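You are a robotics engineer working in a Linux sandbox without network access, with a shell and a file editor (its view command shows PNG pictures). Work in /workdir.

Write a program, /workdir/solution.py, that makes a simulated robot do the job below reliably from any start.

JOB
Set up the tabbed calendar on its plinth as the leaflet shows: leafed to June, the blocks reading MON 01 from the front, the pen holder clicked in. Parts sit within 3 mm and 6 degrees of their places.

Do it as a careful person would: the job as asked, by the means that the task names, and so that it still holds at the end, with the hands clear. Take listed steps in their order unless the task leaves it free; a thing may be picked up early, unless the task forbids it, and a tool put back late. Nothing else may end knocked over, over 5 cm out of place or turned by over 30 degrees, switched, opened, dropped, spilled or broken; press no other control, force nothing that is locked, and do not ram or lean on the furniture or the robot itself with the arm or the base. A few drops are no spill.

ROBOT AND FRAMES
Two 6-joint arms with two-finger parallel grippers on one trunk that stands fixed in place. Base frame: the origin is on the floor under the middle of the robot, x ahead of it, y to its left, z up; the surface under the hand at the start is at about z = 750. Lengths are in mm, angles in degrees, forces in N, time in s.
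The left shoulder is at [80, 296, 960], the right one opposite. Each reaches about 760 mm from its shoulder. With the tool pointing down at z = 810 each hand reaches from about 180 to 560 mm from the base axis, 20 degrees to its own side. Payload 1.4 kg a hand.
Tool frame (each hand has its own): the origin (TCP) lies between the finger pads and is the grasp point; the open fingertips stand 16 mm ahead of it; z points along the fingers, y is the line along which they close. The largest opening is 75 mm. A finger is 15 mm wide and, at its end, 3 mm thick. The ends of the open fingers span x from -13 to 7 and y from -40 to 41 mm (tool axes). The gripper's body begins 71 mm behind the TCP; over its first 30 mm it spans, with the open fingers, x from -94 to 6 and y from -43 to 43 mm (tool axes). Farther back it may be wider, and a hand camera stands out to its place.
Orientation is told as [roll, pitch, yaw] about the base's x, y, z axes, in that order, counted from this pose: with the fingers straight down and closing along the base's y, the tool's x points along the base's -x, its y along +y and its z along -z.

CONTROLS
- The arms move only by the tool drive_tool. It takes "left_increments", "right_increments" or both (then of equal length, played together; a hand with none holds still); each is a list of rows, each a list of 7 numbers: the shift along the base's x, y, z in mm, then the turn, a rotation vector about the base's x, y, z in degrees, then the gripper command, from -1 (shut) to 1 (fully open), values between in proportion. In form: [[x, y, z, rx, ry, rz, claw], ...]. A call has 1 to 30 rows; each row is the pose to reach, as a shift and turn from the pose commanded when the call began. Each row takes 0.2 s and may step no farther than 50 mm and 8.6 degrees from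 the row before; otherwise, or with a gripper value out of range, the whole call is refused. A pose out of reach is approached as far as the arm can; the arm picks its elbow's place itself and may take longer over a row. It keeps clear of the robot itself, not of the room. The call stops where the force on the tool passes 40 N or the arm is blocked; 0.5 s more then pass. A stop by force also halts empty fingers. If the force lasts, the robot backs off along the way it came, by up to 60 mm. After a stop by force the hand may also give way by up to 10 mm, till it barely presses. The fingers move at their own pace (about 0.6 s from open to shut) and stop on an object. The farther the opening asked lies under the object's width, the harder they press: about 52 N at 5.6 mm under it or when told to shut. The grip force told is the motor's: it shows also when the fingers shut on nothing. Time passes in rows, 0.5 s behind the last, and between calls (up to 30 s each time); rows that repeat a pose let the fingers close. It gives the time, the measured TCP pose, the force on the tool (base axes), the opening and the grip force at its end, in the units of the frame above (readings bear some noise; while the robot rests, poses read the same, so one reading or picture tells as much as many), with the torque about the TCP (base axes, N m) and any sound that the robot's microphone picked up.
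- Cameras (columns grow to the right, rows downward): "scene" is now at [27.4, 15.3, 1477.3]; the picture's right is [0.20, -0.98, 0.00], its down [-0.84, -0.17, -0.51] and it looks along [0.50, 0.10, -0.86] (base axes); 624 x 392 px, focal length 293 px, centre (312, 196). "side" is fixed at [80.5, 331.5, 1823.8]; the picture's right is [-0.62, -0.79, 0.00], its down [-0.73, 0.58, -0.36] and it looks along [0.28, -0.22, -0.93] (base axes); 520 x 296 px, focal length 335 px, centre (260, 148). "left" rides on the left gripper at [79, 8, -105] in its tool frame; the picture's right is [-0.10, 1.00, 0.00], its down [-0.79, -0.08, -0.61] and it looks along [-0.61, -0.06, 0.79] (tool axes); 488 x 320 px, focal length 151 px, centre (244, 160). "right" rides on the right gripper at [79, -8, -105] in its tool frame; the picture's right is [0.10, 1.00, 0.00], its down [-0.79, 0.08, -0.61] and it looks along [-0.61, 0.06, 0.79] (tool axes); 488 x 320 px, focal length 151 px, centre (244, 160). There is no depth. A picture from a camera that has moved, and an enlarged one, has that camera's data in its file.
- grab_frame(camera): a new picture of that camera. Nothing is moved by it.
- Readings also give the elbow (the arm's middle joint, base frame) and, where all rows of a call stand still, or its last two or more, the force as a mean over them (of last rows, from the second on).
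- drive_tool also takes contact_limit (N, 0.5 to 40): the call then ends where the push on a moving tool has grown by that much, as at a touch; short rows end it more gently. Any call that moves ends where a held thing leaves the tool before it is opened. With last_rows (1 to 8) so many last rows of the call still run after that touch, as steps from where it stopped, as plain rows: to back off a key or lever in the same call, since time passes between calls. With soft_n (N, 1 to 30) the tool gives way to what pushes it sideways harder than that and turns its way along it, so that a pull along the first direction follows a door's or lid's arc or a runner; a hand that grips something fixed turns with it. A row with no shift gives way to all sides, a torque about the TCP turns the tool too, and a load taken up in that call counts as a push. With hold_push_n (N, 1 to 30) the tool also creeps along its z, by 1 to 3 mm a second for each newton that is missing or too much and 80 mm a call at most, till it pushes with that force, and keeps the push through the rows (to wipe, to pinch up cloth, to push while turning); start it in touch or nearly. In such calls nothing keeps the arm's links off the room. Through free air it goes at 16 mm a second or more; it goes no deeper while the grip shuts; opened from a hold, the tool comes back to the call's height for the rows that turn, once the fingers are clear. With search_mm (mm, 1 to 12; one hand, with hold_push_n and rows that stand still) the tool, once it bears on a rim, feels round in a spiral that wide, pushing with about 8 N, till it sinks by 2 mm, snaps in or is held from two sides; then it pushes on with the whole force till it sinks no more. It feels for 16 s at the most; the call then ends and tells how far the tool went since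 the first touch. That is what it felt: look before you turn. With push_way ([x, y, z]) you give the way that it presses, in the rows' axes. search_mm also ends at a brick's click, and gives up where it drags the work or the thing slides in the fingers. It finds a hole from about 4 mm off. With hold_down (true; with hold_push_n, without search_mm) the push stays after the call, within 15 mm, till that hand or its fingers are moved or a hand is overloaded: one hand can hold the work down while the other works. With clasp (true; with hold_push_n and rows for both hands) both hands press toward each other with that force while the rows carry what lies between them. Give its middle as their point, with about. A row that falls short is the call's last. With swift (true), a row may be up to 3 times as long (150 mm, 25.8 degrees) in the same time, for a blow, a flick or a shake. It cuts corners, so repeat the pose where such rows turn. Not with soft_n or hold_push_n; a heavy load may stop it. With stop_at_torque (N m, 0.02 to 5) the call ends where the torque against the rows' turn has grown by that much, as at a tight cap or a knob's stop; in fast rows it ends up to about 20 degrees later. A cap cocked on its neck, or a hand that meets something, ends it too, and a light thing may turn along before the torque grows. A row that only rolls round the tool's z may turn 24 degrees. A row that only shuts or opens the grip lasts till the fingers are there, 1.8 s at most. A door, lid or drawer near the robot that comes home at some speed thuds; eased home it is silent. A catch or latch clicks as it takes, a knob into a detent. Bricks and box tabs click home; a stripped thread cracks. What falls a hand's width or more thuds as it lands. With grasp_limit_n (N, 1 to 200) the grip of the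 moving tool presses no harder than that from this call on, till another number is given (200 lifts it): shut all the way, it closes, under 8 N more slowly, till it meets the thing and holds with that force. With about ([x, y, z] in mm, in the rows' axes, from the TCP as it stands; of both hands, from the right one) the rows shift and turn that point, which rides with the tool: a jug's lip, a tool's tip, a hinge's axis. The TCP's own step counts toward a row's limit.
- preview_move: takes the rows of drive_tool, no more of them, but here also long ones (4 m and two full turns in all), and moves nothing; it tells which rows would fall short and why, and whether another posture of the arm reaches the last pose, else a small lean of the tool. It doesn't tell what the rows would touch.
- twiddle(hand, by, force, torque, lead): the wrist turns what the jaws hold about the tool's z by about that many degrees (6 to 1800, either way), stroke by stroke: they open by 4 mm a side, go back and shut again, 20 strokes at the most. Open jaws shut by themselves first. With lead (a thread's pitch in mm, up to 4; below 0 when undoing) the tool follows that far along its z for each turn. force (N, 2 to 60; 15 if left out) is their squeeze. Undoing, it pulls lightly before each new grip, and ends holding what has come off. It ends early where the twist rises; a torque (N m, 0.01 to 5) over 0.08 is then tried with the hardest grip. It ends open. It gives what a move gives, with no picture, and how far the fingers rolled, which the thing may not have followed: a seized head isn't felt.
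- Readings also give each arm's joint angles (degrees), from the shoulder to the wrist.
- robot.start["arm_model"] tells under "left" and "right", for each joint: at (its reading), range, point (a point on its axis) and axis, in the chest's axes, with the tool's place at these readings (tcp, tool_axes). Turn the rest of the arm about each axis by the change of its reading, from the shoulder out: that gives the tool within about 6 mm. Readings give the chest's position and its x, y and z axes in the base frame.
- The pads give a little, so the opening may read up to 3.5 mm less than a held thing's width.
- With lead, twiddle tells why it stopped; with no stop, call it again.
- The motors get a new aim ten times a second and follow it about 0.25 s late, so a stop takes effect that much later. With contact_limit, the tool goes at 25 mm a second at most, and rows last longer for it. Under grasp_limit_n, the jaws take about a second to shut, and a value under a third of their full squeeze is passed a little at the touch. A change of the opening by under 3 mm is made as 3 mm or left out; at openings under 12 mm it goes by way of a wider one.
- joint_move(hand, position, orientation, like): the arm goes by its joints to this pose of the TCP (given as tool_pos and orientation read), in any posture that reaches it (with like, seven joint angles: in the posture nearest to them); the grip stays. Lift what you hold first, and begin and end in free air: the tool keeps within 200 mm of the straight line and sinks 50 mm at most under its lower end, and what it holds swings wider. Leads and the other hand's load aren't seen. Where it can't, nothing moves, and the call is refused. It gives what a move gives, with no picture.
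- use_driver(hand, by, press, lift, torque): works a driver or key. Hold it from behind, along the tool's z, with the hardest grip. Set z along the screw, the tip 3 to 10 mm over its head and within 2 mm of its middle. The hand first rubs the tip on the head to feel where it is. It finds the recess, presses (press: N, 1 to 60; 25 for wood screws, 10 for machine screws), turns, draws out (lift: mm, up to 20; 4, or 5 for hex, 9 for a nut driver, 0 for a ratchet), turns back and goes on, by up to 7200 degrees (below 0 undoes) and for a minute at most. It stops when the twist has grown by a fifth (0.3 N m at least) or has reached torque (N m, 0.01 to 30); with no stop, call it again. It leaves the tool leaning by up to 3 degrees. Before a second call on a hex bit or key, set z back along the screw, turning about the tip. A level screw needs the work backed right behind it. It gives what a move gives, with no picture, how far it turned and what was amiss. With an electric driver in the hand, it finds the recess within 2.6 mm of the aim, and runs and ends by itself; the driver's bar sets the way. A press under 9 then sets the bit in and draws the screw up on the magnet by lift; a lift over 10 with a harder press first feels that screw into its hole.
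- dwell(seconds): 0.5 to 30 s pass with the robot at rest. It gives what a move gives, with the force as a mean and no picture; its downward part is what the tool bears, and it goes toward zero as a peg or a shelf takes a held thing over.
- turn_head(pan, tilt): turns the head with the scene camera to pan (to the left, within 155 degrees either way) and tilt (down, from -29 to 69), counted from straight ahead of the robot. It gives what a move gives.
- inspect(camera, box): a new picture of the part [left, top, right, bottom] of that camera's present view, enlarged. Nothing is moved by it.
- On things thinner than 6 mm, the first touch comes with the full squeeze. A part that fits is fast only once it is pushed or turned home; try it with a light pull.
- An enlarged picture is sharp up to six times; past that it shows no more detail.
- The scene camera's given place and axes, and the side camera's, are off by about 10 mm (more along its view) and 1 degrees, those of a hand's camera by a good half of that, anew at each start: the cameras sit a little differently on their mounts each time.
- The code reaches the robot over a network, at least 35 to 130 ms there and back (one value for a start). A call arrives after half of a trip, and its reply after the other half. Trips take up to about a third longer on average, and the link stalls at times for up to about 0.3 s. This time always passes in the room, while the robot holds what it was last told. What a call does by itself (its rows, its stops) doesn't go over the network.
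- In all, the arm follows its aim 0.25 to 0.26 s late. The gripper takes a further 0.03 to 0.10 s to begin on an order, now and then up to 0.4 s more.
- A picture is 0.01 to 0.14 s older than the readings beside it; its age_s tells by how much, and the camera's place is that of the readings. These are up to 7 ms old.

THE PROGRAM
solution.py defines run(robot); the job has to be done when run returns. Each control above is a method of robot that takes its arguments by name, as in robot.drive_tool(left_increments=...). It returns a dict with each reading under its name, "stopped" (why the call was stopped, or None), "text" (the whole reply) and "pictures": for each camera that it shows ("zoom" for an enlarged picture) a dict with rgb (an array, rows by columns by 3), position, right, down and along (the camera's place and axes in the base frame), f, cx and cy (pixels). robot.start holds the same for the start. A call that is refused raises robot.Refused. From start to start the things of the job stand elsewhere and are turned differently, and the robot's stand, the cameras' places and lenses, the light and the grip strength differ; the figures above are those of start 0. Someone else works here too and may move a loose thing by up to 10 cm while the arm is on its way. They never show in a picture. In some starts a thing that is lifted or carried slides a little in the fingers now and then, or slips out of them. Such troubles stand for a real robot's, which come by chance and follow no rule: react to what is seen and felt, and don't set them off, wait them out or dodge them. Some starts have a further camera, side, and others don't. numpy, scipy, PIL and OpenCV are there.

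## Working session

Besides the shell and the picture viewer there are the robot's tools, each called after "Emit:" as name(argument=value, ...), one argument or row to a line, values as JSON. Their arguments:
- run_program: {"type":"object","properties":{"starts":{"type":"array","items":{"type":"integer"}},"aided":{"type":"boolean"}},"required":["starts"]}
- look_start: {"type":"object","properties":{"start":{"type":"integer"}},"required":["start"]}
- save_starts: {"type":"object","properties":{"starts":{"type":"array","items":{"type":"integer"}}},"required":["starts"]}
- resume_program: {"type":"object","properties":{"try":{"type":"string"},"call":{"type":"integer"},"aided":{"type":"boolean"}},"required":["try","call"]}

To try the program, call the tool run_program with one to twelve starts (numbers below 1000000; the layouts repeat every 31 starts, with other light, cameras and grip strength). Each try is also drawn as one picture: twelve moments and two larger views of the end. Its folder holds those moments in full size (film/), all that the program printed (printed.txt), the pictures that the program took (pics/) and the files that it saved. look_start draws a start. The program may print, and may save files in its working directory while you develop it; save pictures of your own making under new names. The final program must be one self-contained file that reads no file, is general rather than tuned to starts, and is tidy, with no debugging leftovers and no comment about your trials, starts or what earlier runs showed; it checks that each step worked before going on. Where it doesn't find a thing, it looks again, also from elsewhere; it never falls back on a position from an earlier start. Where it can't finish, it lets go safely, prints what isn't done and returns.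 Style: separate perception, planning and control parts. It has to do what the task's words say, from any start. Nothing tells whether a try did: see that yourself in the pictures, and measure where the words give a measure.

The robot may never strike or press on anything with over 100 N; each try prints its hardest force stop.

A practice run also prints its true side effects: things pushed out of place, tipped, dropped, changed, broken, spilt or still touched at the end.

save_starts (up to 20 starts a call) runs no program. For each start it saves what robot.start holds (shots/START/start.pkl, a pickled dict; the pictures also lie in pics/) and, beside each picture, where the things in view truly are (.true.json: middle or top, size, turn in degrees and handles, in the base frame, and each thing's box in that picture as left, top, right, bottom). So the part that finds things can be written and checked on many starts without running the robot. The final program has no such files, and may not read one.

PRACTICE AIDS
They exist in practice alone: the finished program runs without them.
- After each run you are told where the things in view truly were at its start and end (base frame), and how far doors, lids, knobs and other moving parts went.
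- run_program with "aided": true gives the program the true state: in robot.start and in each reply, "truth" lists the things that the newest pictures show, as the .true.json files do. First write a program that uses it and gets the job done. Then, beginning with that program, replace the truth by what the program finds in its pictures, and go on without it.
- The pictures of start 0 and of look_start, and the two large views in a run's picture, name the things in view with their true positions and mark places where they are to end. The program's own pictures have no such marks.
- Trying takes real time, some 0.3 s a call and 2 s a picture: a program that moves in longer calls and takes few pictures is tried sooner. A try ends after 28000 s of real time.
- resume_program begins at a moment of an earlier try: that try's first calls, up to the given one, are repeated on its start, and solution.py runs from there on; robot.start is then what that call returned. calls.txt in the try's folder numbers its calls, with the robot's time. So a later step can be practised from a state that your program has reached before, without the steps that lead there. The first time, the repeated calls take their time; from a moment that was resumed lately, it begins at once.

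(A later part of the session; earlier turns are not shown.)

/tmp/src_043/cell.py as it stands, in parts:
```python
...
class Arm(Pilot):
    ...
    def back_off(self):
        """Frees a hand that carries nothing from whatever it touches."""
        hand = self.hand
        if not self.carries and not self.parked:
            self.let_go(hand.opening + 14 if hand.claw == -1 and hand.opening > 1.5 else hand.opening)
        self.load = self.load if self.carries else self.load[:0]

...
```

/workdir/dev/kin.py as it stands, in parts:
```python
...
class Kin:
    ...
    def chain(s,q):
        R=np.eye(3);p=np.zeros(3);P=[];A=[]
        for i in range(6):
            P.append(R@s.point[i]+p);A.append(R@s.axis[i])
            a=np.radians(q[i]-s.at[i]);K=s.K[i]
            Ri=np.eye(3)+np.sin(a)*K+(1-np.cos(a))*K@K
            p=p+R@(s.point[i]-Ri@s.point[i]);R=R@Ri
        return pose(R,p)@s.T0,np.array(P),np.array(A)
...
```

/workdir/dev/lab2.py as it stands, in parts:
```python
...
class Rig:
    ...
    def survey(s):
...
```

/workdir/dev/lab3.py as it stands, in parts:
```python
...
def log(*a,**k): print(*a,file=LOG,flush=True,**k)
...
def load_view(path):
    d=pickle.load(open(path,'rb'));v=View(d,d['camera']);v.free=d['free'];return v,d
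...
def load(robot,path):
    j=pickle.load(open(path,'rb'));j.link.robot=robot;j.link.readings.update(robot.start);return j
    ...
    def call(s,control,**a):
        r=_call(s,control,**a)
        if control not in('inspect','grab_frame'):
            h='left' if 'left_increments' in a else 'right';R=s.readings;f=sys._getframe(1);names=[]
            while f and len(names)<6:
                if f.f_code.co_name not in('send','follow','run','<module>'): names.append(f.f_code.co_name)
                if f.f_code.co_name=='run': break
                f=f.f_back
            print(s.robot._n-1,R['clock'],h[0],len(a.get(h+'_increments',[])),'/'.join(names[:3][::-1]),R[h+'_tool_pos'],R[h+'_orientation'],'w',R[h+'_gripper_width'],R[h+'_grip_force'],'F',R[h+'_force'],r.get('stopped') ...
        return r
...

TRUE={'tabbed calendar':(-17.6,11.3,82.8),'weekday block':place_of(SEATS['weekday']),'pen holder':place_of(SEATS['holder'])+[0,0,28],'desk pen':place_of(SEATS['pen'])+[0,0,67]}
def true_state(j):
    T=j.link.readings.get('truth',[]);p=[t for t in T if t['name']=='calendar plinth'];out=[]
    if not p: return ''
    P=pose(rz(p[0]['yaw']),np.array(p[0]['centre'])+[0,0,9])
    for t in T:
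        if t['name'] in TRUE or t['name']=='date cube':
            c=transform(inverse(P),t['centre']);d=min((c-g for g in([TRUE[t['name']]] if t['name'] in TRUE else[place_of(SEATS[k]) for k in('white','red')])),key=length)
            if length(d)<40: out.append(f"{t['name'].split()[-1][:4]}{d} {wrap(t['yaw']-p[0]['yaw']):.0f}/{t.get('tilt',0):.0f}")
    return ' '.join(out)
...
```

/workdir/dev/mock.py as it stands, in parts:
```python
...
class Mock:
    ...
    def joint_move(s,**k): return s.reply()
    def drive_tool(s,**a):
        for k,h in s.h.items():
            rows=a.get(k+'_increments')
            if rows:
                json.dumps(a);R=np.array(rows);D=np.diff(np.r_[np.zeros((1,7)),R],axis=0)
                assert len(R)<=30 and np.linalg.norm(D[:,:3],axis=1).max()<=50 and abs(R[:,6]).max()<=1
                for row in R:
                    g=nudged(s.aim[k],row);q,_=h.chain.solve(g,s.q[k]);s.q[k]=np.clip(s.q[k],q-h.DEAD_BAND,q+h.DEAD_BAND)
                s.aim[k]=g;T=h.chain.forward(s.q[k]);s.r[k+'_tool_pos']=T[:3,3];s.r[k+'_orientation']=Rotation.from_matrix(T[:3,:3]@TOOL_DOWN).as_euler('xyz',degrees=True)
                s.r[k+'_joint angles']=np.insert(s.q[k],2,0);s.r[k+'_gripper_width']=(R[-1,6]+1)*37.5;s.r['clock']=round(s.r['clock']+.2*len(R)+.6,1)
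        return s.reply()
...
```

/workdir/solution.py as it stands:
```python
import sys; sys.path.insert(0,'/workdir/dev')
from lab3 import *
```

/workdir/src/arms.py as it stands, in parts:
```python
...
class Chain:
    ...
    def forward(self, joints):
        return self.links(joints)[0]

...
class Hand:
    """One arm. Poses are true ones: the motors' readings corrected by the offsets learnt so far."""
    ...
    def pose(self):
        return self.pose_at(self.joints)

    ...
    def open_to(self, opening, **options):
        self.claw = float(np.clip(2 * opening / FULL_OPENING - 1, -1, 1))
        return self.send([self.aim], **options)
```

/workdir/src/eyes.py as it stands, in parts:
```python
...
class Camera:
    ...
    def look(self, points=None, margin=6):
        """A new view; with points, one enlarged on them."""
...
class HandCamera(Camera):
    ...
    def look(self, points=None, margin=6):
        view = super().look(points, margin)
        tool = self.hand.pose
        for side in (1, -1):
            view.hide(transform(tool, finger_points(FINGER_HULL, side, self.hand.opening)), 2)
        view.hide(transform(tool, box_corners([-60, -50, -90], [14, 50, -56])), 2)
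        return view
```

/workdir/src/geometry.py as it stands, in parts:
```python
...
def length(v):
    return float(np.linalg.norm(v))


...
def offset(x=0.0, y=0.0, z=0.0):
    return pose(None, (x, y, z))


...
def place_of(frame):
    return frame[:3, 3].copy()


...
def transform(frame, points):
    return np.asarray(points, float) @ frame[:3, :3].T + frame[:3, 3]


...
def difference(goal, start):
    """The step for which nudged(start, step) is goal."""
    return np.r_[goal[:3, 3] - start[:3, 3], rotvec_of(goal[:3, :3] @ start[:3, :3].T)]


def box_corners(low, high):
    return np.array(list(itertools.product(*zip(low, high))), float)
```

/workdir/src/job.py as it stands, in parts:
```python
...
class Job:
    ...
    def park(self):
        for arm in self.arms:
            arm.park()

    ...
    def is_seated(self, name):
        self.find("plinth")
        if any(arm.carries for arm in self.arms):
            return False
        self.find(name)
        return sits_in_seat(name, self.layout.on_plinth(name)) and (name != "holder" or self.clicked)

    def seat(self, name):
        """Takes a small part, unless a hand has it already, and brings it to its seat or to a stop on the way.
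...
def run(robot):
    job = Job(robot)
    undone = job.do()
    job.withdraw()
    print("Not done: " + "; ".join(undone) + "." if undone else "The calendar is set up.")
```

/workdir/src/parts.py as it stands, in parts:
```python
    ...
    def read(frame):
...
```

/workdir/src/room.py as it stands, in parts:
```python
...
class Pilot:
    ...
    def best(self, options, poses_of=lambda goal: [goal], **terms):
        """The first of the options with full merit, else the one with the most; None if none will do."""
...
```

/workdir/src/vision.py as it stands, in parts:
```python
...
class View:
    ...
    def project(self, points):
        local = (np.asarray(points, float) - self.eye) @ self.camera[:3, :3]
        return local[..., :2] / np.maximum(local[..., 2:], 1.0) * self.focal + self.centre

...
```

```bash
cd /workdir && ./sm 054_start4 054_start13 | cut -c1-150 | head -70; for s in 4 13; do grep -n -i -E "left the|slip|thud|halt" runs/054_start$s/trace.txt | cut -c1-220; done
```

```text
== 054_start4
stand_calendar None call 134 t 161.9 
calendar_stands True [3.4 2.5 0. ] m0 call 137 t 169.0 cale[3.8 2.9 -0.8] 0/77
shows_june True [1. -0.5 0. ] m5 call 195 t 270.7 cale[0.8 -0. -0.8] -1/76
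calendar_is_centred True [1. -0.5 0. ] m5 call 196 t 270.7 cale[0.8 -0. -0.8] -1/76
 HALT right stopped in row 10 (right hand): the held thing left the tool; the commanded pose is now the measured one [23.7 11.4 114. 30.5 100.7 22.6]
TROUBLE seat_weekday there is no way for the weekday block call 207 t 285.0 [0.0, 0.0]
TROUBLE is_seated_weekday the weekday block is nowhere to be seen call 254 t 348.2 [0.0, 0.0]
TROUBLE is_seated_weekday the weekday block is nowhere to be seen call 296 t 406.2 [0.0, 0.0]
TROUBLE is_seated_weekday the weekday block is nowhere to be seen call 338 t 464.3 [0.0, 0.0]
TROUBLE is_seated_weekday the weekday block is nowhere to be seen call 380 t 522.9 [0.0, 0.0]
TROUBLE is_seated_weekday the weekday block is nowhere to be seen call 422 t 580.6 [0.0, 0.0]
TROUBLE is_seated_weekday the weekday block is nowhere to be seen call 464 t 634.0 [0.0, 0.0]
TROUBLE is_seated_weekday the weekday block is nowhere to be seen call 506 t 689.5 [0.0, 0.0]
hover white right true-believed [-0.7 -0.1 0.2] tilt 11 11 toolz [0.1 0.6 -0.8] grip [-0.3 0.9 -3.7 1.9 0.1 -0.1] call 530
is_seated_white True [-0.2 -0.4 0.2 0.4 -0.2 -0.3] call 542
hover red right true-believed [0.4 0.7 -1.5] tilt 14 12 toolz [-0.1 0.6 -0.8] grip [-0.2 0.8 0.2 0.2 -0.1 0. ] call 565
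is_seated_red True [0.7 -0.4 -0.1 0.1 0.2 -0. ] call 577
hover holder right true-believed [-0.9 -0.8 -0.3] tilt 16 15 toolz [-0.1 0.3 -1. ] grip [-0.9 -0.1 2.2 0.2 0. -0. ] call 603
touched true-believed [0.3 -1.1 -0.1] shift [-0.1 0.1 0.3] call 605
is_seated_holder True [0.5 0.1 0.3 0.3 0.4 -0. ] call 625
hover pen right true-believed [-0.4 -1.1 -2.2] tilt 1 0 toolz [-0.3 0.1 -1. ] grip [-0.8 0.3 -3. -0. -0.8 0. ] call 651
is_seated_pen True [1.5 0.8 0.3 0.3 0.9 0. ] call 664
shows_june True [0.9 -0.5 0. ] m5 call 665 t 868.8 cube[-0.4 -0.2 -0.3] -1/0 cale[0.8 -0. -0.8] -1/76 cube[0.6 -0.9 -0.3] 0/0 pen[2. -1. 0.] 89/1 hold
calendar_is_centred True [0.9 -0.4 0. ] m5 call 666 t 868.8 cube[-0.4 -0.2 -0.3] -1/0 cale[0.8 -0. -0.8] -1/76 cube[0.6 -0.9 -0.3] 0/0 pen[2. -1. 0.] 
TROUBLE is_seated_weekday the weekday block is nowhere to be seen call 707 t 927.5 [0.0, 29.6]
TROUBLE is_seated_weekday the weekday block is nowhere to be seen call 749 t 986.4 [0.0, 29.6]
TROUBLE is_seated_weekday the weekday block is nowhere to be seen call 791 t 1044.8 [0.0, 29.6]
is_seated_white True [-0.3 -0.5 0.3 0.4 0.3 -0. ] call 794
is_seated_red True [0.8 -0.3 -0.1 0.1 0.3 0.1] call 796
is_seated_holder True [0.6 0.2 0.3 0.6 -0.1 0. ] call 799
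is_seated_pen True [1.5 0.8 0.3 0.3 0.9 0. ] call 802
END cube[-0.4 -0.2 -0.3] -1/0 cale[0.8 -0. -0.8] -1/76 cube[0.6 -0.9 -0.3] 0/0 pen[2. -1. 0.] 89/1 hold[-0. -0.9 0. ] -177/0
== 054_start13
stand_calendar None call 102 t 122.5 
calendar_stands True [1.7 2.4 0. ] m0 call 105 t 130.1 cale[1.6 2.7 -0.8] 0/76
shows_june True [-1.1 -1. 0. ] m5 call 164 t 229.9 cale[-1.4 -0.3 -0.8] 0/76
calendar_is_centred True [-1.1 -1.1 0. ] m5 call 165 t 229.9 cale[-1.4 -0.3 -0.8] 0/76
hover weekday right true-believed [-0.4 0.3 -0.6] tilt 9 9 toolz [-0.2 0.1 -1. ] grip [-0.9 -0.3 -0. -0.2 0.2 -0.1] call 187
is_seated_weekday True [0.3 -0.5 0.1 -0.6 3. 1.4] call 200
hover white right true-believed [-2. 1.4 -3.6] tilt 12 12 toolz [-0.1 0.1 -1. ] grip [-0.4 -0.4 -4.4 -0. 0.7 0. ] call 220
is_seated_white True [-0.1 -0.7 0.1 0.9 -0.3 -0.2] call 232
hover red right true-believed [-0.9 -0.1 -0.2] tilt 12 12 toolz [-0.1 0.1 -1. ] grip [0.8 -0.4 -1.1 -0.1 0.8 -0.2] call 259
is_seated_red True [0.7 0.5 0.1 -0. -0.3 -0.3] call 271
 HALT right stopped in row 11 (right hand): the held thing left the tool; the commanded pose is now the measured one [8.2 13.6 121.3 42.6 90.9 98.9]
TROUBLE seat_holder there is no way for the pen holder call 288 t 370.2 [0.0, 0.0]
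TROUBLE is_seated_holder the pen holder is nowhere to be seen call 322 t 415.9 [0.0, 0.0]
TROUBLE is_seated_holder the pen holder is nowhere to be seen call 352 t 457.2 [0.0, 0.0]
TROUBLE is_seated_holder the pen holder is nowhere to be seen call 381 t 497.0 [0.0, 0.0]
TROUBLE is_seated_holder the pen holder is nowhere to be seen call 410 t 536.7 [0.0, 0.0]
TROUBLE is_seated_holder the pen holder is nowhere to be seen call 439 t 576.8 [0.0, 0.0]
TROUBLE is_seated_holder the pen holder is nowhere to be seen call 469 t 617.8 [0.0, 0.0]
TROUBLE is_seated_holder the pen holder is nowhere to be seen call 498 t 656.3 [0.0, 0.0]
END cube[-0.3 -0.6 -0.3] 0/0 cale[-1.4 -0.3 -0.8] 0/76 bloc[0.6 -0.6 -0.3] 0/0 cube[-0.3 0.4 -0.3] 1/0
166:207 285.0 r 18 bring/go/send2 [402.2, -165.1, 889.6] [0.0, -26.2, -1.2] w 0.0 45.1 F [0.2, -0.1, 0.1] stopped in row 10 (right hand): the held thing left the tool; the commanded pose is now the measured one  stopped 
246:288 370.2 r 11 bring/go/send2 [366.6, -214.8, 845.8] [2.7, -0.5, -90.8] w 0.0 39.7 F [-1.0, -1.3, 1.1] stopped in row 11 (right hand): the held thing left the tool; the commanded pose is now the measured one  stopped
```

View /workdir/runs/054_start4/film.png

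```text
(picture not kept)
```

```bash
cd /workdir && ./tr 054_start4 201 210; echo; ./tr 054_start13 281 291; ls runs/054_start13 | grep trouble | head; ls runs/054_start4 | grep trouble | head -4
```

```text
202 277.4 r 1 close_in/glide [395.2, -339.7, 806.8] [0.0, -27.8, -2.0] w 75.0 0.0 F [-4.2, 0.8, 1.3] 
 settled True [0.6 0.7 0.9 -0. -0.1 0.1]
203 278.4 r 2 close_in/glide [394.7, -338.2, 782.3] [-0.1, -28.1, -1.7] w 75.0 0.0 F [-0.1, 0.6, 1.8] 
 settled True [1. -0.8 0.5 0.1 0.2 -0.2]
204 279.9 r 1 grasp/open_to [394.0, -338.3, 781.6] [-0.1, -27.9, -1.8] w 61.2 57.8 F [-1.3, -0.8, 2.4] 
205 281.4 r 4 lift/glide [394.8, -338.6, 827.3] [-0.1, -27.7, -1.8] w 61.2 58.2 F [1.0, 0.3, -3.7] 
207 285.0 r 18 bring/go [402.2, -165.1, 889.6] [0.0, -26.2, -1.2] w 0.0 45.1 F [0.2, -0.1, 0.1] stopped in row 10 (right hand): the held thing left the tool; the commande
210 286.1 r 1 let_go/relax [402.2, -165.1, 889.6] [0.0, -26.2, -1.2] w 0.0 44.1 F [0.2, 0.4, -0.4] 

281 358.7 r 1 settle/settle [486.0, -324.7, 842.5] [-2.4, -3.8, 44.3] w 42.1 0.0 F [-1.7, 0.5, 1.3] 
282 359.5 r 1 settle/settle [485.5, -325.6, 842.5] [-2.4, -3.8, 44.2] w 42.1 0.0 F [-2.5, -0.2, 0.5] 
 settled True [-0. -0.2 -0.5 0.4 0.3 0.1]
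283 360.4 r 2 close_in/glide [486.7, -325.1, 817.3] [-2.2, -4.0, 44.2] w 42.1 0.1 F [-0.3, 0.1, 1.6] 
 settled True [-1.3 -0.8 -0.1 0.1 0.3 0.1]
284 361.4 r 1 grasp/open_to [486.5, -325.0, 817.0] [-2.1, -4.0, 44.3] w 17.7 52.4 F [-1.0, 0.5, 1.4] 
285 362.8 r 4 lift/glide [485.4, -324.1, 861.7] [-1.9, -3.6, 44.4] w 17.7 52.4 F [-3.1, -0.3, -1.9] 
287 367.1 r 18 bring/go [380.4, -234.8, 904.1] [2.3, -2.4, -45.6] w 17.7 51.8 F [4.4, -0.2, -0.2] 
288 370.2 r 11 bring/go [366.6, -214.8, 845.8] [2.7, -0.5, -90.8] w 0.0 39.7 F [-1.0, -1.3, 1.1] stopped in row 11 (right hand): the held thing left the tool; the command
291 371.2 r 1 let_go/relax [366.8, -215.2, 846.1] [2.7, -0.5, -90.8] w 0.0 40.0 F [0.8, 0.0, 0.6] 
dbg_095_trouble_right.png
dbg_096_trouble_head.png
dbg_115_trouble_head.png
dbg_135_trouble_head.png
dbg_154_trouble_head.png
dbg_173_trouble_head.png
dbg_192_trouble_head.png
dbg_212_trouble_head.png
dbg_231_trouble_head.png
dbg_077_trouble_right.png
dbg_078_trouble_head.png
dbg_125_trouble_head.png
dbg_172_trouble_head.png
```

```bash
cd /workdir && cat src/room.py; sed -n 150,366p src/plans.py
```

```text
from eyes import *
# ======================================================================
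# Planning: what stands in the way, and routes round it
# ======================================================================
FINGER_SECTIONS = ((15, -10, 3), (6, -18, 4), (-3, -25, 6), (-14, -32, 8), (-25, -39, 12),
                   (-36, -47, 17), (-48, -62, 22))


def surface_balls(low, high, spacing):
    """Points on the faces of a box, as balls without a radius."""
    low, high = np.array(low, float), np.array(high, float)
    axes = [np.linspace(a, b, int(np.ceil((b - a) / spacing)) + 1) for a, b in zip(low, high)]
    points = np.array(list(itertools.product(*axes)))
    points = points[((points == low) | (points == high)).any(1)]
    return np.c_[points, np.zeros(len(points))]


def rod_balls(a, b, radius, count):
    return np.c_[np.linspace(a, b, count), np.full(count, radius)]


def moved_balls(frame, balls):
    return np.c_[transform(frame, balls[:, :3]), balls[:, 3]]


def gap_between(some, others):
    return (cdist(some[:, :3], others[:, :3]) - some[:, 3:] - others[:, 3]).min()


FINGER_BALLS = np.concatenate([surface_balls([low, 0, z], [5, thick, z], 14) for z, low, thick in FINGER_SECTIONS])
PALM_BALLS = np.r_[surface_balls([-94, -43, -101], [6, 43, -60], 15),
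                   rod_balls([-44, 0, -110], [-44, 0, -190], 31, 5)]


class Room:
    """Named groups of boxes that an arm has to keep clear of."""

    def __init__(self):
        self.groups = {}

    def add(self, name, frame, *boxes):
        self.groups.setdefault(name, []).extend(
            (frame @ offset(*np.add(low, high) / 2), np.subtract(high, low) / 2) for low, high in boxes)

    def put(self, name, frame, *boxes):
        self.remove(name)
        self.add(name, frame, *boxes)

    def remove(self, *names):
        for name in names:
            self.groups.pop(name, None)

    def gaps(self, balls, ignore=()):
        """For each group, how near these balls (x, y, z, radius) come to it."""
        gaps = {}
        for name, boxes in self.groups.items():
            for frame, half in boxes if name not in ignore else ():
                beyond = np.abs((balls[:, :3] - frame[:3, 3]) @ frame[:3, :3]) - half
                apart = np.sqrt(np.square(np.maximum(beyond, 0)).sum(1)) + np.minimum(beyond.max(1), 0)
                gaps[name] = min(gaps.get(name, np.inf), (apart - balls[:, 3]).min())
        return gaps


TRUNK = Room()
TRUNK.put("robot", np.eye(4), ([-200, -433, 791], [188, 433, 855]), ([-100, -50, 0], [50, 50, 1600]),
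          ([7, 247, 850], [113, 353, 1003]), ([7, -353, 850], [113, -247, 1003]))


class Pilot:
    """Plans one arm's moves so that it, and what it holds, keep clear of the room and the other arm."""

    def __init__(self, hand, camera, room):
        self.hand, self.camera, self.room = hand, camera, room
        self.other = None
        self.load = np.zeros((0, 4))
        self.chance = np.random.default_rng(0)

    def tool_balls(self, opening):
        eye = place_of(self.camera.mount)
        finger = FINGER_BALLS + [0, opening / 2, 0, 0]
        return np.r_[self.load, finger, finger * [1, -1, 1, 1], PALM_BALLS,
                     rod_balls([-15, 0, -125], eye, 9, 8), [[*eye, 19]] * 3]

    def arm_balls(self, joints):
        """The tool's pose, and balls that cover the arm down to its wrist."""
        tool, points, axes = self.hand.chain.links(joints + self.hand.offsets[:6])
        elbow, wrist, heel = points[2], points[3], transform(tool, [-44, 0, -166])
        outward = unit(points[4] - heel)
        balls = np.r_[rod_balls(points[1], elbow, 45, 5), rod_balls(elbow, wrist, 44, 7),
                      rod_balls(wrist, wrist + 70 * outward, 36, 3), rod_balls(heel, heel + 72 * outward, 34, 4)]
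        shift = self.hand.offsets[6:]
        return shifted(tool, shift), balls + [*shift, 0]

    def gaps(self, joints, opening=None, ignore=()):
        tool, arm = self.arm_balls(joints)
        fingers = self.tool_balls(self.hand.opening if opening is None else opening)
        balls = np.r_[moved_balls(tool, fingers), arm[5:]]
        gaps = self.room.gaps(balls, ignore)
        gaps.update(TRUNK.gaps(moved_balls(self.hand.chain.forward(joints) @ inverse(tool), balls)))
        gaps["upper arm"] = gap_between(arm[:5], balls[:len(fingers)]) - 8
        if "other arm" not in ignore:
            gaps["other arm"] = gap_between(self.other.balls(), balls[::-3]) - 10
        return gaps

    def balls(self):
        """A rough cover of the whole arm as it stands."""
        tool, arm = self.arm_balls(self.hand.joints)
        return np.r_[arm, moved_balls(tool, self.tool_balls(self.hand.opening)[::-4])]

    def clearance(self, joints, opening=None, ignore=()):
        return min(self.gaps(joints, opening, ignore).values())

    def merit(self, poses, opening=None, ignore=(), spare=12.0, gap=15.0):
        """How well the arm can take these poses: 1 with all the joint range and room asked for, under 0 if not."""
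        joints, worst = None, 1.0
        for goal in poses:
            joints = self.hand.joints_for(goal, joints)
            if joints is None:
                return -9.0
            worst = min(worst, (self.hand.chain.room(joints) - 3) / spare,
                        (self.clearance(joints, opening, ignore) - 2) / gap)
            if worst < 0:
                break
        return worst

    def best(self, options, poses_of=lambda goal: [goal], **terms):
        """The first of the options with full merit, else the one with the most; None if none will do."""
        chosen, most = None, 0.0
        for option in options:
            merit = self.merit(poses_of(option), **terms)
            if merit > most:
                chosen, most = option, merit
            if most >= 1:
                break
        return chosen

    def viewpoint(self, target, eyes):
        """A free pose with the camera at one of these places, and the target just clear of the fingers."""
        options = []
        for eye in eyes:
            cameras = [pose(axes_from(target - eye, 0.01 * X - Z) @ rz(roll) @ rx(-26), eye) for roll in range(0, 360, 15)]
            options += sorted((camera @ inverse(self.camera.mount) for camera in cameras), key=self.hand.room_at)[:-7:-1]
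        return self.best(options, spare=15, gap=28)

    def stretch_is_clear(self, start, end, needs, ignore):
        """Whether a straight joint move keeps a gap that grows from what is needed at its ends."""
        count = int(np.abs(end - start).max() / 3) + 2
        for share in sorted(np.linspace(0, 1, count + 1)[1:-1], key=lambda each: abs(each - 0.5)):
            need = min(needs[0] + 2 * share * count, needs[1] + 2 * (1 - share) * count, 22)
            if self.clearance(start + (end - start) * share, ignore=ignore) < need:
                return False
        return True

    def route(self, goal, ignore=()):
        """Joint angles to pass through on a free way to this pose, or None."""
        start = self.hand.joints
        end = self.hand.joints_for(goal, start)
        if end is None:
            return None
        first, last = (min(self.clearance(joints, ignore=ignore), 22) - 4 for joints in (start, end))
        if self.stretch_is_clear(start, end, (first, last), ignore):
            return [end]
        for stops in self.detours(start, end):
            knots, needs = [start, *stops, end], [first] + [22] * len(stops) + [last]
            if all(self.clearance(stop, ignore=ignore) > 22 for stop in stops) \
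                    and all(self.stretch_is_clear(*knots[k:k + 2], needs[k:k + 2], ignore) for k in range(len(stops) + 1)):
                return knots[1:]
        return None

    def detours(self, start, end):
        """Lists of stops between two postures, the shorter ways first."""
        chain = self.hand.chain
        for size in np.linspace(0.2, 1.2, 11):
            for count in (1, 2) * 12:
                stops = []
                for share in [self.chance.uniform(0.1, 1)] if count == 1 else [0.1, self.chance.uniform(0.85, 1)]:
                    joints = start + (end - start) * share
                    tool = chain.forward(joints)
                    away = size * (self.chance.normal([-50, 0, 140], 60) - 60 * tool[:3, 2])
                    stops.append(chain.within_range(chain.solve(shifted(tool, away), joints)[0], 6))
                yield stops

    def go(self, goal, pace=1.0, ignore=()):
        """Takes the hand to this pose through free air. Tells whether it got there."""
        stops = None if goal is None else self.route(goal, ignore)
        return stops is not None and self.hand.follow(self.hand.path_over(stops, pace))


def plinth_ways(layout):
    """Ways to turn the plinth toward the robot, as lists of its poses; the fuller turns come first.

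    It is turned where it stands if there is room, else drawn from under the calendar and turned in the air.
    """
    start, pad = layout["plinth"], layout["pad"]
    body = balls_of("plinth", np.eye(4))
    askew = abs(wrap(yaw_of(start) - yaw_of(pad)))

    def free(frames):
        return all(min(layout.gaps(moved_balls(frame, body), ("plinth", "desk")).values()) > 6 for frame in frames)

    def raised(frame):
        """Up, and toward the robot where nothing stands in the way."""
        rises = ([shifted(frame, share * (62 * Z - back * pad[:3, 1])) for share in (0.1, 0.4, 0.7, 1)] for back in (35, 15, 0))
        return next(filter(free, rises), [None])[-1]

    slides = (shifted(start, right * pad[:3, 0]) for right in range(0, 70, 10))
    slid = next((frame for frame in slides if raised(frame) is not None), None)
    rise = None if slid is None else [shifted(start, 6 * Z), shifted(slid, 6 * Z), raised(slid)]
    for short, y, x, sign in itertools.product((0, 5, 20, 45, 80), (25, 5, -15, -40), (37, 15, 60), (1, -1)):
        end = pad @ pose(rz(sign * short), [x, y, PLINTH_TOP - PAD_TOP])
        if short < askew - 4 and free([end]):
            low = [shifted(nudged(start, share * difference(end, start)), 6 * Z) for share in np.linspace(0, 1, 7)]
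            if free(low[1:]):
                yield [*low, end]
            angle, above = wrap(yaw_of(end) - yaw_of(start)), raised(end)
            for whole in (angle, angle - 360 * np.sign(angle)) if rise and above is not None else ():
                turning = [pose(rz(yaw_of(start) + part), transform(pad, [35, min(y - 25, -15), 80])) for part in np.linspace(0, whole, 9)]
                yield [*rise, *turning, above, shifted(end, 6 * Z), end]


def plan_plinth_turn(layout, arms):
    """The arm, its grip and the plinth's poses on the way, or None."""
    def suits(arm, grip, frames):
        return arm.merit([frame @ grip for frame in frames], FULL_OPENING, ("plinth",), spare=3, gap=5) >= 1

    start = layout["plinth"]
    holds = [(arm, grip) for grip in RIB_GRIPS for arm in arms if suits(arm, grip, [start, shifted(start, 25 * Z)])]
    return next(((arm, grip, way) for way in plinth_ways(layout) for arm, grip in holds if suits(arm, grip, way[::-1])), None)


# Leafing draws the calendar to the left and to the front, so it is set down a little to the right and behind.
SETTING = offset(2.6, 0.6) @ STANDING
CALENDAR_FEET = np.array([[x, FOOT, -3] for x in (-70, 70)] + [transform(BACK_BOARD, [0, FOOT - HINGE[1], -3])])
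CALENDAR_WAIST = np.array([[x, FOOT / 2, 0] for x in (-50, 50)])


def setting_error(calendar, points):
    """How far (mm) these points of the calendar are from where it is to be set, given its pose in the plinth's frame."""
    return float(np.linalg.norm(transform(calendar, points) - transform(SETTING, points), axis=1).max())


def calendar_miss(calendar):
    """The shift that takes the calendar's middle to its place, given its pose in the plinth's frame."""
    return (transform(STANDING, CALENDAR_WAIST) - transform(calendar, CALENDAR_WAIST)).mean(0) * [1, 1, 0]


def in_grooves(calendar):
    return bool((np.abs(transform(calendar, CALENDAR_FEET) - transform(STANDING, CALENDAR_FEET)) < [7, 6, 2.6]).all())


LOW_THINGS = ("desk", "plinth", "rack", *BLOCK_SIZES)
BLOCK_GRIPS = [tip_at(axes_from(z, y), 1.5 * z) for axis in np.eye(3) for y in (axis, -axis)
               for z in turn(np.outer(range(0, 360, 15), y)) @ np.roll(axis, 1)]
BLOCK_TWISTS = [pose(rx(lean) @ rz(yaw), abs(lean) / 2.5 * Z) for lean in (0, 15, -15) for yaw in (0, 14, -14, 28, -28)]
LEAVING_SPARE = 6.0


def hover_for(name):
    return 70.0 if name == "pen" else 45.0


def opening_for(name, grip, spare=0.0):
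    width = np.abs(grip[:3, 1]) @ BLOCK_SIZES[name] if name in BLOCK_SIZES else 2 * SHAPES[name][-1][1][0]
    return min(float(width) + spare, FULL_OPENING)


def grip_merit(pilot, name, frame, grip, spare):
    """As Pilot.merit, for taking or leaving a small part in this pose; an upright hand counts for more."""
    goal = frame @ grip
    tilt = angle_between(goal[:3, 2], -Z)
    if tilt > 52 or abs(goal[2, 1]) > 0.45:
        return -9.0
    opening = opening_for(name, grip, spare)
    merit = pilot.merit([goal, shifted(goal, hover_for(name) * Z)], opening, (name, *LOW_THINGS), spare=22, gap=18)
    if merit > 0:
        merit = min(merit, pilot.clearance(pilot.hand.joints_for(goal), opening, (name,)) / 4)
    return merit * (1 - tilt / 200)


class Move:
    """How a small part is taken and where it goes.

    grip is the hand's pose in the part's frame, once the part is turned by twist where it stands:
    a round part is only thought so, a block is turned by the closing fingers. The part ends at the
    pose end in the frame of base, which is the plinth or the pad. dips lists the ways in which it
    can be felt into its seat.
    """

    def __init__(self, name, arm, grip, twist, base, end, dips=()):
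        self.name, self.arm, self.grip, self.twist = name, arm, grip, twist
        self.base, self.end, self.dips = base, end, list(dips)


def twisted(frame, twist):
    return shifted(twist @ pose(frame), place_of(frame))


def taking_spare(name, twist=np.eye(4)):
    return 16 + 0.4 * length(rotvec_of(twist)) if name in BLOCK_SIZES else 24


def resting_poses(layout, name):
    """Poses in which a block may be put down on the pad for a new grip, the upright ones first."""
    spots = transform(layout["pad"], [[x, y, 15] for x in range(-350, 400, 40) for y in range(-110, 60, 40)])
    free = [spot for spot in spots if min(layout.gaps(np.array([[*spot, 62]]), (name, "desk")).values()) > 0]
    free.sort(key=lambda spot: length(spot - place_of(layout[name])) + 0.5 * abs(spot[0] - 400))
    for lying in [np.eye(3), rx(90), rx(-90)] + ([] if name == "weekday" else [ry(90), ry(-90)]):
        for spot, yaw in itertools.product(free[:7:3], range(0, 360, 30)):
            yield pose(rz(yaw) @ lying, spot)


def dip_poses(name, end, way):
    """A part's poses, in the plinth's frame, for feeling it into its seat by drawing it this way.

    It is tilted so that its foremost corner is lowest: over the seat, dipped in, drawn against the walls, and set upright.
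    """
    if name in BLOCK_SIZES:
        corner, slope, above = BLOCK_SIZES[name] / 2 * (way - Z), 4.3 / BLOCK_SIZES[name] * way, 0
    else:
        corner, slope, above = PEG_RADIUS * way, 0.26 * way, PEG_LENGTH / 2 + 0.5
    tilted, home = turn(np.degrees(np.cross(Z, slope))), place_of(end) + corner + above * Z
    return [pose(rotation @ end[:3, :3], home + ahead * unit(way) + up * Z - rotation @ corner)
            for rotation, ahead, up in ((tilted, -7, 11), (tilted, -7, 0.5), (tilted, 5, 0), (np.eye(3), 3.5, 0))]


def drawing_way(dip):
    return unit((place_of(dip[2]) - place_of(dip[1])) * [1, 1, 0])


def lowest_height(name, frame):
    if name == "holder":
        return float(frame[2, 3] - PEG_RADIUS * length(frame[:2, 2]))
    return float(transform(frame, box_corners(*SHAPES[name][0]))[:, 2].min())


def plan_dips(layout, arm, name, end, grip):
    """The ways in which a part can be felt into its seat in this grip. The holder is held best across the pads."""
    across = unit((end @ grip)[:3, 1] * [1, 1, 0])
    across *= -np.sign(across @ [-0.3, 1, 0])
    ways = np.array([[-1, -1, 0], [1, -1, 0], [-1, 1, 0], [1, 1, 0]]) if name in BLOCK_SIZES else [
        rz(angle) @ across for angle in (0, 180, 90, -90)]
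    for dip in (dip_poses(name, end, way) for way in ways):
        if all(grip_merit(arm, name, layout["plinth"] @ frame, grip, 0) > 0.2 for frame in dip[1:3]):
            yield dip


def in_a_pocket(frame):
    return any(length(place_of(frame) - place_of(SEATS[name])) < 5 for name in POCKETS)


def plan_block_move(layout, arms, name):
    """A block's next move: into its pocket, or onto the pad where no one grip does for both ends."""
    def usable(frame, holds, spare, least):
        merits = {(arm, k): grip_merit(arm, name, frame, BLOCK_GRIPS[k], spare) for arm, k in holds}
        return {hold: merit for hold, merit in merits.items() if merit > least}

    def shared(first, second):
        return max((hold for hold in first if hold in second), key=lambda hold: min(first[hold], second[hold]), default=None)

    every = list(itertools.product(arms, range(len(BLOCK_GRIPS))))
    seating = usable(layout.seat(name), every, LEAVING_SPARE, 0)
    seating = {(arm, k): merit for (arm, k), merit in seating.items()
               if any(plan_dips(layout, arm, name, SEATS[name], BLOCK_GRIPS[k]))}
    twists = BLOCK_TWISTS[:1] if in_a_pocket(layout.on_plinth(name)) else BLOCK_TWISTS
    for least, twist in itertools.product((0.35, 0.0), twists):
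        end = {hold: merit for hold, merit in seating.items() if merit > least}
        start = end and usable(twisted(layout[name], twist), every, taking_spare(name, twist), least)
        if hold := shared(start, end):
            arm, grip = hold[0], BLOCK_GRIPS[hold[1]]
            return Move(name, arm, grip, twist, "plinth", SEATS[name], plan_dips(layout, arm, name, SEATS[name], grip))
        for stop in resting_poses(layout, name) if start else ():
            hold = shared(start, usable(stop, start, taking_spare(name), least))
            if hold and (tilt_of(layout[name]) - tilt_of(stop) > 45 or usable(stop, end, taking_spare(name), least)):
                return Move(name, hold[0], BLOCK_GRIPS[hold[1]], twist, "pad", inverse(layout["pad"]) @ stop)
    return None


def plan_rod_move(layout, arms, name):
    """The move of the holder or the pen into its seat. An upright hand sees and holds them best."""
    def ranked_twists(arm, frame, grip):
        twists = [pose(turn(angle * frame[:3, 2])) for angle in range(0, 360, 15)]
        merits = [grip_merit(arm, name, twisted(frame, twist), grip, taking_spare(name)) for twist in twists]
        return sorted(zip(merits, twists), key=lambda each: -each[0])

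    options = []
    for tilt, arm in itertools.product((0, -8, -15, -22, -30, -37, -45, 15, 30, 45), arms):
        rotation = ry(tilt) @ TOOL_DOWN
        grip = pose(rotation, {"holder": 33, "pen": 92}[name] * Z - rotation @ [-4, 0, 4])
        first, twist = ranked_twists(arm, layout[name], grip)[0]
        options += [(min(first, second, 0.4) - abs(tilt) / 150, arm, grip, twist, twisted(SEATS[name], last))
                    for second, last in ranked_twists(arm, layout.seat(name), grip)[:6] if min(first, second) > 0]
    for _, arm, grip, twist, end in sorted(options, key=lambda each: -each[0]):
        move = Move(name, arm, grip, twist, "plinth", end, plan_dips(layout, arm, name, end, grip) if name == "holder" else ())
        if move.dips or name == "pen":
            return move
    return None


def sits_in_seat(name, frame):
    """Whether a part, given in the plinth's frame, is where it belongs. The pen leans as it will."""
    shift, angle = {"holder": (5, 3.5), "pen": (6, 9)}.get(name, (3.2, 6.5))
    turned = length(rotvec_of(frame)) if name in BLOCK_SIZES else tilt_of(frame)
    return length(place_of(frame) - place_of(SEATS[name])) < shift and turned < angle
```

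```bash
cd /workdir && sed -n 1,150p src/plans.py; cat src/geometry.py | grep -E "^def |^[A-Z_, ]+ =" 
```

```text
from room import *
# ======================================================================
# Planning: where things stand, and how the hands take and move them
# ======================================================================


class Layout(Room):
    """The poses of the things on the desk, kept together with the room that they take up."""

    def __init__(self):
        super().__init__()
        self.poses, self.bases = {}, {}

    def __getitem__(self, name):
        return self.poses[name]

    def note(self, name, frame):
        """Notes a thing's pose; what stands on it moves along."""
        riders = {each: frame @ inverse(self[name]) @ self[each] for each, base in self.bases.items() if base == name}
        self.poses[name] = frame
        self.put(name, frame, *SHAPES[name])
        if name in SEATS:
            self.bases[name] = self.base_under(frame)
        elif name == "calendar" and tilt_of(frame) > 45:
            self.bases[name] = "plinth"
            self.add(name, frame @ BACK_BOARD, BACK_BOARD_BOX)
        elif name == "calendar":
            self.bases[name] = "pad"
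            self.put("riser", frame, *SHAPES["riser"])
        for each, moved in riders.items():
            self.note(each, moved)

    def note_taken(self, name):
        self.remove(name)
        self.bases.pop(name, None)

    def base_under(self, frame):
        for base in {"plinth", "rack"} & self.poses.keys():
            if (np.abs(place_of(inverse(self[base]) @ frame)) < np.subtract(SHAPES[base][0][1], 5))[:2].all():
                return base
        return "pad"

    def on_plinth(self, name):
        """A thing's pose in the plinth's frame."""
        return inverse(self["plinth"]) @ self[name]

    def corners(self, *names):
        """The corners of each box of these things."""
        return [transform(frame, box_corners(-half, half)) for name in names for frame, half in self.groups.get(name, ())]

    def seat(self, name):
        return self["plinth"] @ SEATS[name]

    def note_pad(self, frame):
        """Also closes the desk round the pad: the leaflet behind it, and the odds and ends beside it."""
        self.poses["pad"] = frame
        self.put("desk", frame, ([-1500, -900, -700], [1500, 900, 0]))
        self.put("surroundings", frame, ([-1500, 205, 0], [1500, 900, 40]), ([500, -170, 0], [1500, 900, 45]),
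                 ([-900, -70, 0], [-650, 900, 325]))
        self.put("leaflet", frame @ offset(0, 175, -5) @ pose(rx(-25)), ([-220, 0, 0], [270, 200, 340]))


def balls_of(name, grip, spacing=20):
    """A thing as balls in the tool frame, when the tool has this pose in the thing's frame."""
    return moved_balls(inverse(grip), np.concatenate([surface_balls(*box, spacing) for box in SHAPES[name]]))


def tent_balls(grip):
    """The same for the calendar with its back board swung out."""
    return np.r_[balls_of("calendar", grip), moved_balls(inverse(grip) @ BACK_BOARD, surface_balls(*BACK_BOARD_BOX, 20))]


def tip_at(rotation, place):
    return pose(rotation, place - rotation @ FINGERTIP)


FOOT_OPENING = 58.0
FOOT_POSTURES = [(slant, dip) for dip in (30, 35, 39, 43) for slant in (32, 24)]


def foot_grip(slant, dip=0.0):
    """The left hand on the calendar's lower edge, coming so many degrees from its left and from above."""
    return tip_at(rz(25 - slant) @ rx(-dip) @ rz(-25) @ axes_from(Y, -Z), np.array([-80, FOOT + 19, -4.4]))


def foot_approach(slant, dip):
    """From the front, till the lower finger is under the edge that overhangs the riser; then up."""
    under = shifted(foot_grip(slant, dip), [0, 6 - 0.4 * dip, -23.5]) @ offset(y=-FOOT_OPENING / 2)
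    return [shifted(under, way * rz(-slant) @ Y + up * Z) for way, up in ((-45, 60), (-28, 0), (0, 0), (15, 60), (15, 145))]


def ring_grip(x=10.0, y=-2.0, z=-1.0, slant=50.0, lean=35.0):
    """The right hand on the calendar's rings, coming from the right; x, y and z place its fingertips."""
    return tip_at(rx(lean) @ rz(-slant) @ axes_from(-Y, Z), np.array([x, y, z]))


RING_LOOKS = (ring_grip(20, -50, -3, 15, 85) @ offset(z=-150), ring_grip(125, -60, 85))
RING_APPROACH = (ring_grip(50, 35, 60), ring_grip(30, 40, 20), ring_grip(10, 25))


def handover_poses():
    """Poses of the calendar in which the left hand may offer it."""
    for roll, height, y, x, yaw in itertools.product((20, 35), (960, 1000), (50, 0, 100), (460, 420, 380), (-130, -140, -120)):
        yield pose(rz(yaw) @ ry(roll), [x, y, height]) @ offset(y=85)


def leaf_pose(month, posture, angle, beside=0.0):
    """The shut fingers behind a month's tab, in the standing calendar's frame, with its leaf at this angle."""
    side = 1 - 2 * (month % 2)
    yaw, pitch = (np.interp(angle, (5, 80), ends) for ends in zip(posture, (30, 15)))
    rotation = STANDING[:3, :3].T @ axes_from(rz(-side * yaw) @ ry(-side * pitch) @ X * -side, side * Z)
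    touch = [np.interp(angle, (0, 50, 90, 166), values)
             for values in ((4.5, 4.5, -22, -23), (0, 5 * side, 5 * side, 0), (-4, -4, -2, -2))]
    tab = rx(-angle) @ [side * (TAB_END - 1 + beside), tab_corners(month)[:, 1].mean(), 2]
    return pose(rotation, tab - rotation @ touch)


def leaf_stroke(month, posture):
    """The hand's poses for turning one leaf: ready, beside the tab, behind it, over the top and away."""
    behind = np.degrees(10 / tab_corners(month)[:, 1].mean())
    steps = [(22, 45), (behind, 28), *((angle, 0) for angle in np.r_[behind, 4:198:8]), (180, 45)]
    return [leaf_pose(month, posture, *step) for step in steps]


LEAF_POSTURES = [(yaw, pitch) for pitch in (22, 29, 36) for yaw in (35, 45, 25, 15)]


def nudge_touches(way):
    """Poses of the shut fingers, in the standing calendar's frame, that touch it for a push along way."""
    spot = transform(STANDING, [-way[0] * HALF_WIDTH, -122, -1] if way[0] else [0, -150, FRONT_FACE])
    for pitch, yaw, side in itertools.product((25, 35, 45, 55), (0, 15, -15, 30, -30), [-way[0]] if way[0] else (1, -1)):
        sine, cosine = np.sin(np.radians(pitch)), np.cos(np.radians(pitch))
        rotation = axes_from(cosine * rz(yaw) @ way - sine * Z, side * Z)
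        yield inverse(STANDING) @ tip_at(rotation, spot - 3 * sine * way)


def nudge_stroke(touch, way):
    """The hand's poses for such a push: ready, before the touch, and touching."""
    along = STANDING[:3, :3].T @ np.array([way, Z]).T
    return [shifted(touch, along @ step) for step in ((-55, 40), (-8, 0), (0, 0))]


def rib_grip(way, lean):
    """A fingertip in each of the plinth's grooves."""
    depth = RECESS_DEPTH - 8 * np.sin(np.radians(abs(lean)))
    return tip_at(ry(lean) @ rz(way) @ TOOL_DOWN, GROOVES.mean(0) * Y - depth * Z)


RIB_GRIPS = [rib_grip(way, lean) for lean in (0, 9, -9, 16, -16) for way in (0, 180)]

X, Y, Z = np.eye(3)
TOOL_DOWN = np.diag([-1.0, 1.0, -1.0])
def unit(v):
def length(v):
def wrap(angle, period=360.0):
def turn(rotvec):
def rx(angle):
def ry(angle):
def rz(angle):
def rotvec_of(rotation):
def angle_between(a, b):
def nearest_rotation(matrix):
def axes_from(z, y):
def pose(rotation=None, position=(0, 0, 0)):
def offset(x=0.0, y=0.0, z=0.0):
def inverse(frame):
def place_of(frame):
def yaw_of(frame):
def tilt_of(frame):
def transform(frame, points):
def shifted(frame, shift):
def levelled(frame, height):
def slid_along_sight(frame, camera, rise):
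def turned_about(frame, rotation, centre):
def nudged(frame, step):
def difference(goal, start):
def box_corners(low, high):
```

```bash
cd /workdir && cat > /tmp/v.py <<'EOF'
from lab3 import *
import glob
ims=[]
for r,n,m,p in(('054_start13',96,95,[363,-304,766]),('054_start4',78,77,[422,-279,786])):
    v,d=load_view(f'runs/{r}/view_{n:03d}.pkl');c=v.project(np.array(p,float)).astype(int)
    ims.append(cv2.resize(v.rgb[c[1]-45:c[1]+45,c[0]-70:c[0]+70,::-1].astype(np.uint8),(700,450),interpolation=cv2.INTER_CUBIC))
    v,d=load_view(f'runs/{r}/view_{m:03d}.pkl');ims.append(cv2.resize(v.rgb[:,:,::-1].astype(np.uint8),(700,450),interpolation=cv2.INTER_CUBIC))
cv2.imwrite('/tmp/a.png',np.vstack([np.hstack(ims[:2]),np.hstack(ims[2:])]))
EOF
./py /tmp/v.py
```

```text
(no output)
```

View /tmp/a.png

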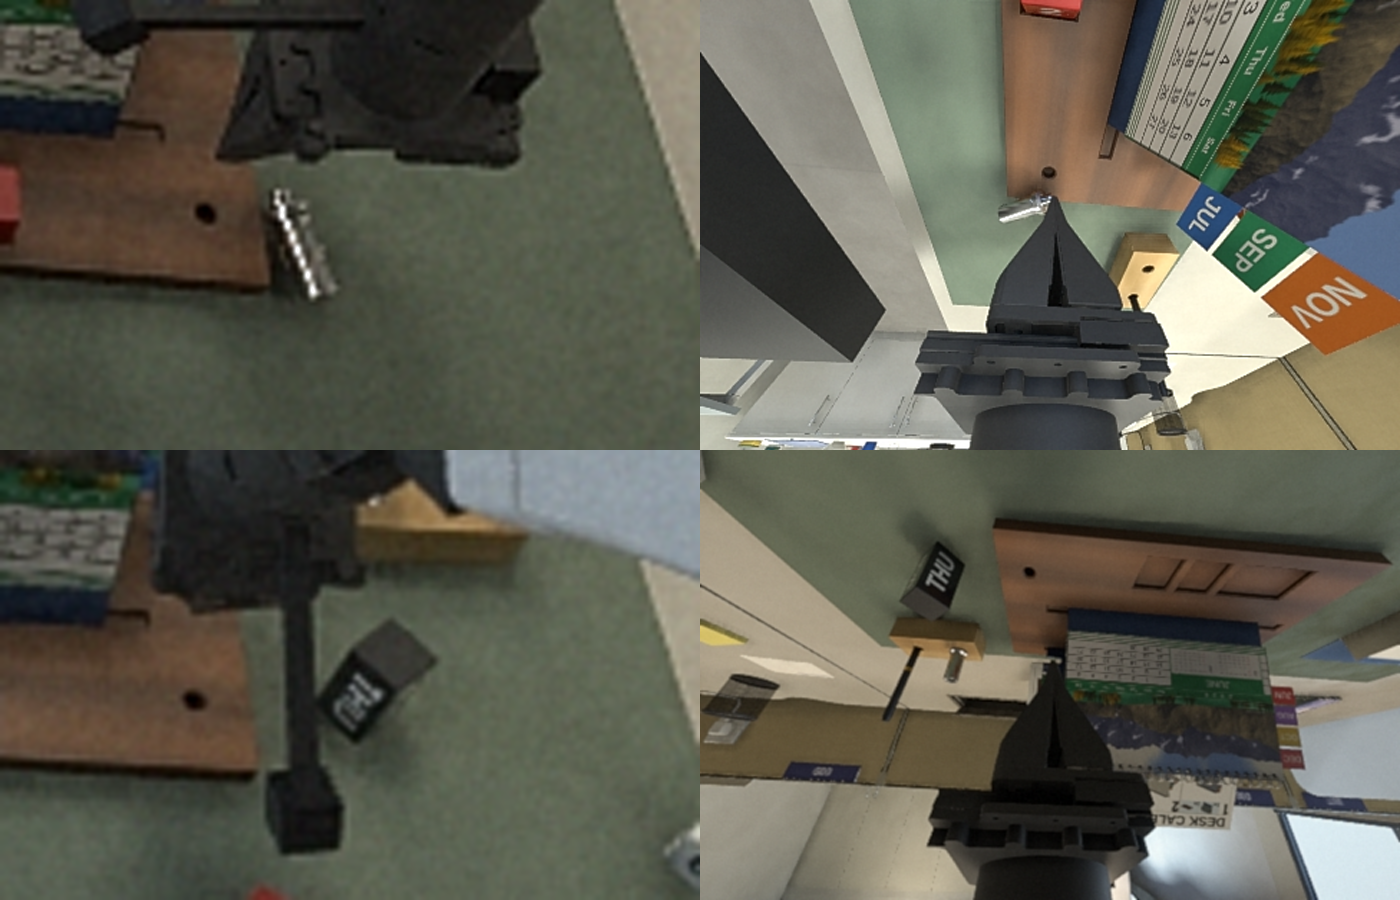

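```bash
cd /workdir && grep -h "calendar_is_centred True" runs/054_start*/log.txt -m1 -H | cut -c1-100; cat > dev/drops.py <<'EOF'
"""Development only: lets go of a carried part at a random point of its way."""
from lab3 import *
ARMED=[None]
_follow=Hand.follow
def follow(s,path,learn=True,**o):
    f=sys._getframe(2)
    if ARMED[0] is not None and f.f_code.co_name=='bring' and sys._getframe(1).f_code.co_name=='go':
        k=max(1,int(len(path)*ARMED[0]));ARMED[0]=None;head=max(k-12,0)
        if head: _follow(s,path[:head],False)
        aims=[s.chain.forward(q) for q in path[head:k+2]];w=s.opening
        rows=[[*map(float,difference(a,s.aim)),-1.0 if i<k-head else min(2*(w+8)/75-1,1)] for i,a in enumerate(aims)]
        try: s.link.call('drive_tool',**{s.name+'_increments':rows});s.aim=aims[-1]
        except s.link.robot.Refused: s.open_to(w+8)
        log('## DROPPED at',place_of(s.pose));s.open_to(0);return False
    return _follow(s,path,learn,**o)
Hand.follow=follow
def keep(v): return dict(rgb=v.rgb.astype(np.uint8),f=v.focal,cx=v.centre[0],cy=v.centre[1],camera=v.camera,free=v.free)
def pick(robot,paths): return load(robot,min(paths,key=lambda p:abs(pickle.load(open(p,'rb')).link.readings['clock']-robot.start['clock'])))
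KEY={'weekday':'weekday block','holder':'pen holder','pen':'desk pen'}
def collect(j):
    rng=np.random.default_rng(int(time.time()));head=j.survey.head
    for name in SEATS:
        try:
            j.park();j.is_seated(name);region=transform(j.layout['pad'],DESK_REGION);before=head.look(region,0);T0=j.link.readings['truth'];old=j.layout[name]
            ARMED[0]=rng.uniform(0.15,1)
            try: j.seat(name)
            except Trouble as e: log(e)
            for a in j.arms: a.back_off()
            j.park();after=head.look(region,0);T1=j.link.readings['truth']
            t=[t for t in T1 if t['name']==KEY.get(name,'date cube')];t0=[np.array(t['centre']) for t in T0 if t['name']==KEY.get(name,'date cube')]
            if not t: log('## lost',name);continue
            t=max(t,key=lambda t:min(length(t['centre']-c) for c in t0));c=np.array(t['centre'],float)
            zoom=head.look(c+box_corners([-1,-1,-.3],[1,1,.3])*(85 if name=='pen' else 55),4);arm=j.right if c[1]<j.layout['plinth'][1,3]+50 else j.left;arm.hand.open_to(42)
            near=None
            if arm.go(arm.best([pose(rz(y)@ry(p)@TOOL_DOWN,c+[0,0,h]) for h in(60,90,130) for p in(0,-15,-30) for y in rng.permutation(range(-90,91,30))])): near=keep(arm.camera.look(c+box_corners([-1,-1,-.3],[1,1,.3])*(75 if name=='pen' else 45),4))
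            log('## LIES',name,t)
            pickle.dump(dict(name=name,before=keep(before),after=keep(after),zoom=keep(zoom),near=near,truth=t,old=old,layout=j.layout,lens=head.lens),open(f'drop_{name}.pkl','wb'))
            j.layout.put(name,offset(*c),([-20,-20,-10],[20,20,18]))
        except Trouble as e: log('## other',e)
EOF
python3 - <<'EOF'
import glob,re
P=[]
for r in sorted(glob.glob('/workdir/runs/054_start*')):
    l=[l for l in open(r+'/log.txt') if 'calendar_is_centred True' in l][0];c=re.search(r'call (\d+)',l)[1];P.append(f'{r}/state_{c}.pkl')
open('/workdir/dev/centred.txt','w').write('\n'.join(P));print(P)
open('/workdir/solution.py','w').write("import sys; sys.path.insert(0,'/workdir/dev')\nfrom drops import *\ndef run(robot): collect(pick(robot,open('/workdir/dev/centred.txt').read().split()))\n")
EOF
```

```text
runs/054_start10/log.txt:## calendar_is_centred True [ 0.6 -0.4 -0. ] m5 call 176 t 243.1 cale[ 0.6 
runs/054_start13/log.txt:## calendar_is_centred True [-1.1 -1.1  0. ] m5 call 165 t 229.9 cale[-1.4 
runs/054_start14/log.txt:## calendar_is_centred True [-0.   0.7  0. ] m5 call 225 t 299.8 cale[ 0.6 
runs/054_start16/log.txt:## calendar_is_centred True [1.  0.2 0. ] m5 call 196 t 266.3 cale[ 0.8  1.
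runs/054_start18/log.txt:## calendar_is_centred True [ 0.8 -1.2  0. ] m5 call 171 t 236.7 cale[ 0.6 
runs/054_start2/log.txt:## calendar_is_centred True [-0.4  0.1  0. ] m5 call 245 t 319.6 cale[-1.4  
runs/054_start4/log.txt:## calendar_is_centred True [ 1.  -0.5  0. ] m5 call 196 t 270.7 cale[ 0.8 -
runs/054_start7/log.txt:## calendar_is_centred True [-0.4 -0.7  0. ] m5 call 173 t 240.1 cale[ 0.6 -
['/workdir/runs/054_start10/state_176.pkl', '/workdir/runs/054_start13/state_165.pkl', '/workdir/runs/054_start14/state_225.pkl', '/workdir/runs/054_start16/state_196.pkl', '/workdir/runs/054_start18/state_171.pkl', '/workdir/runs/054_start2/state_245.pkl', '/workdir/runs/054_start4/state_196.pkl', '/workdir/runs/054_start7/state_173.pkl']
```

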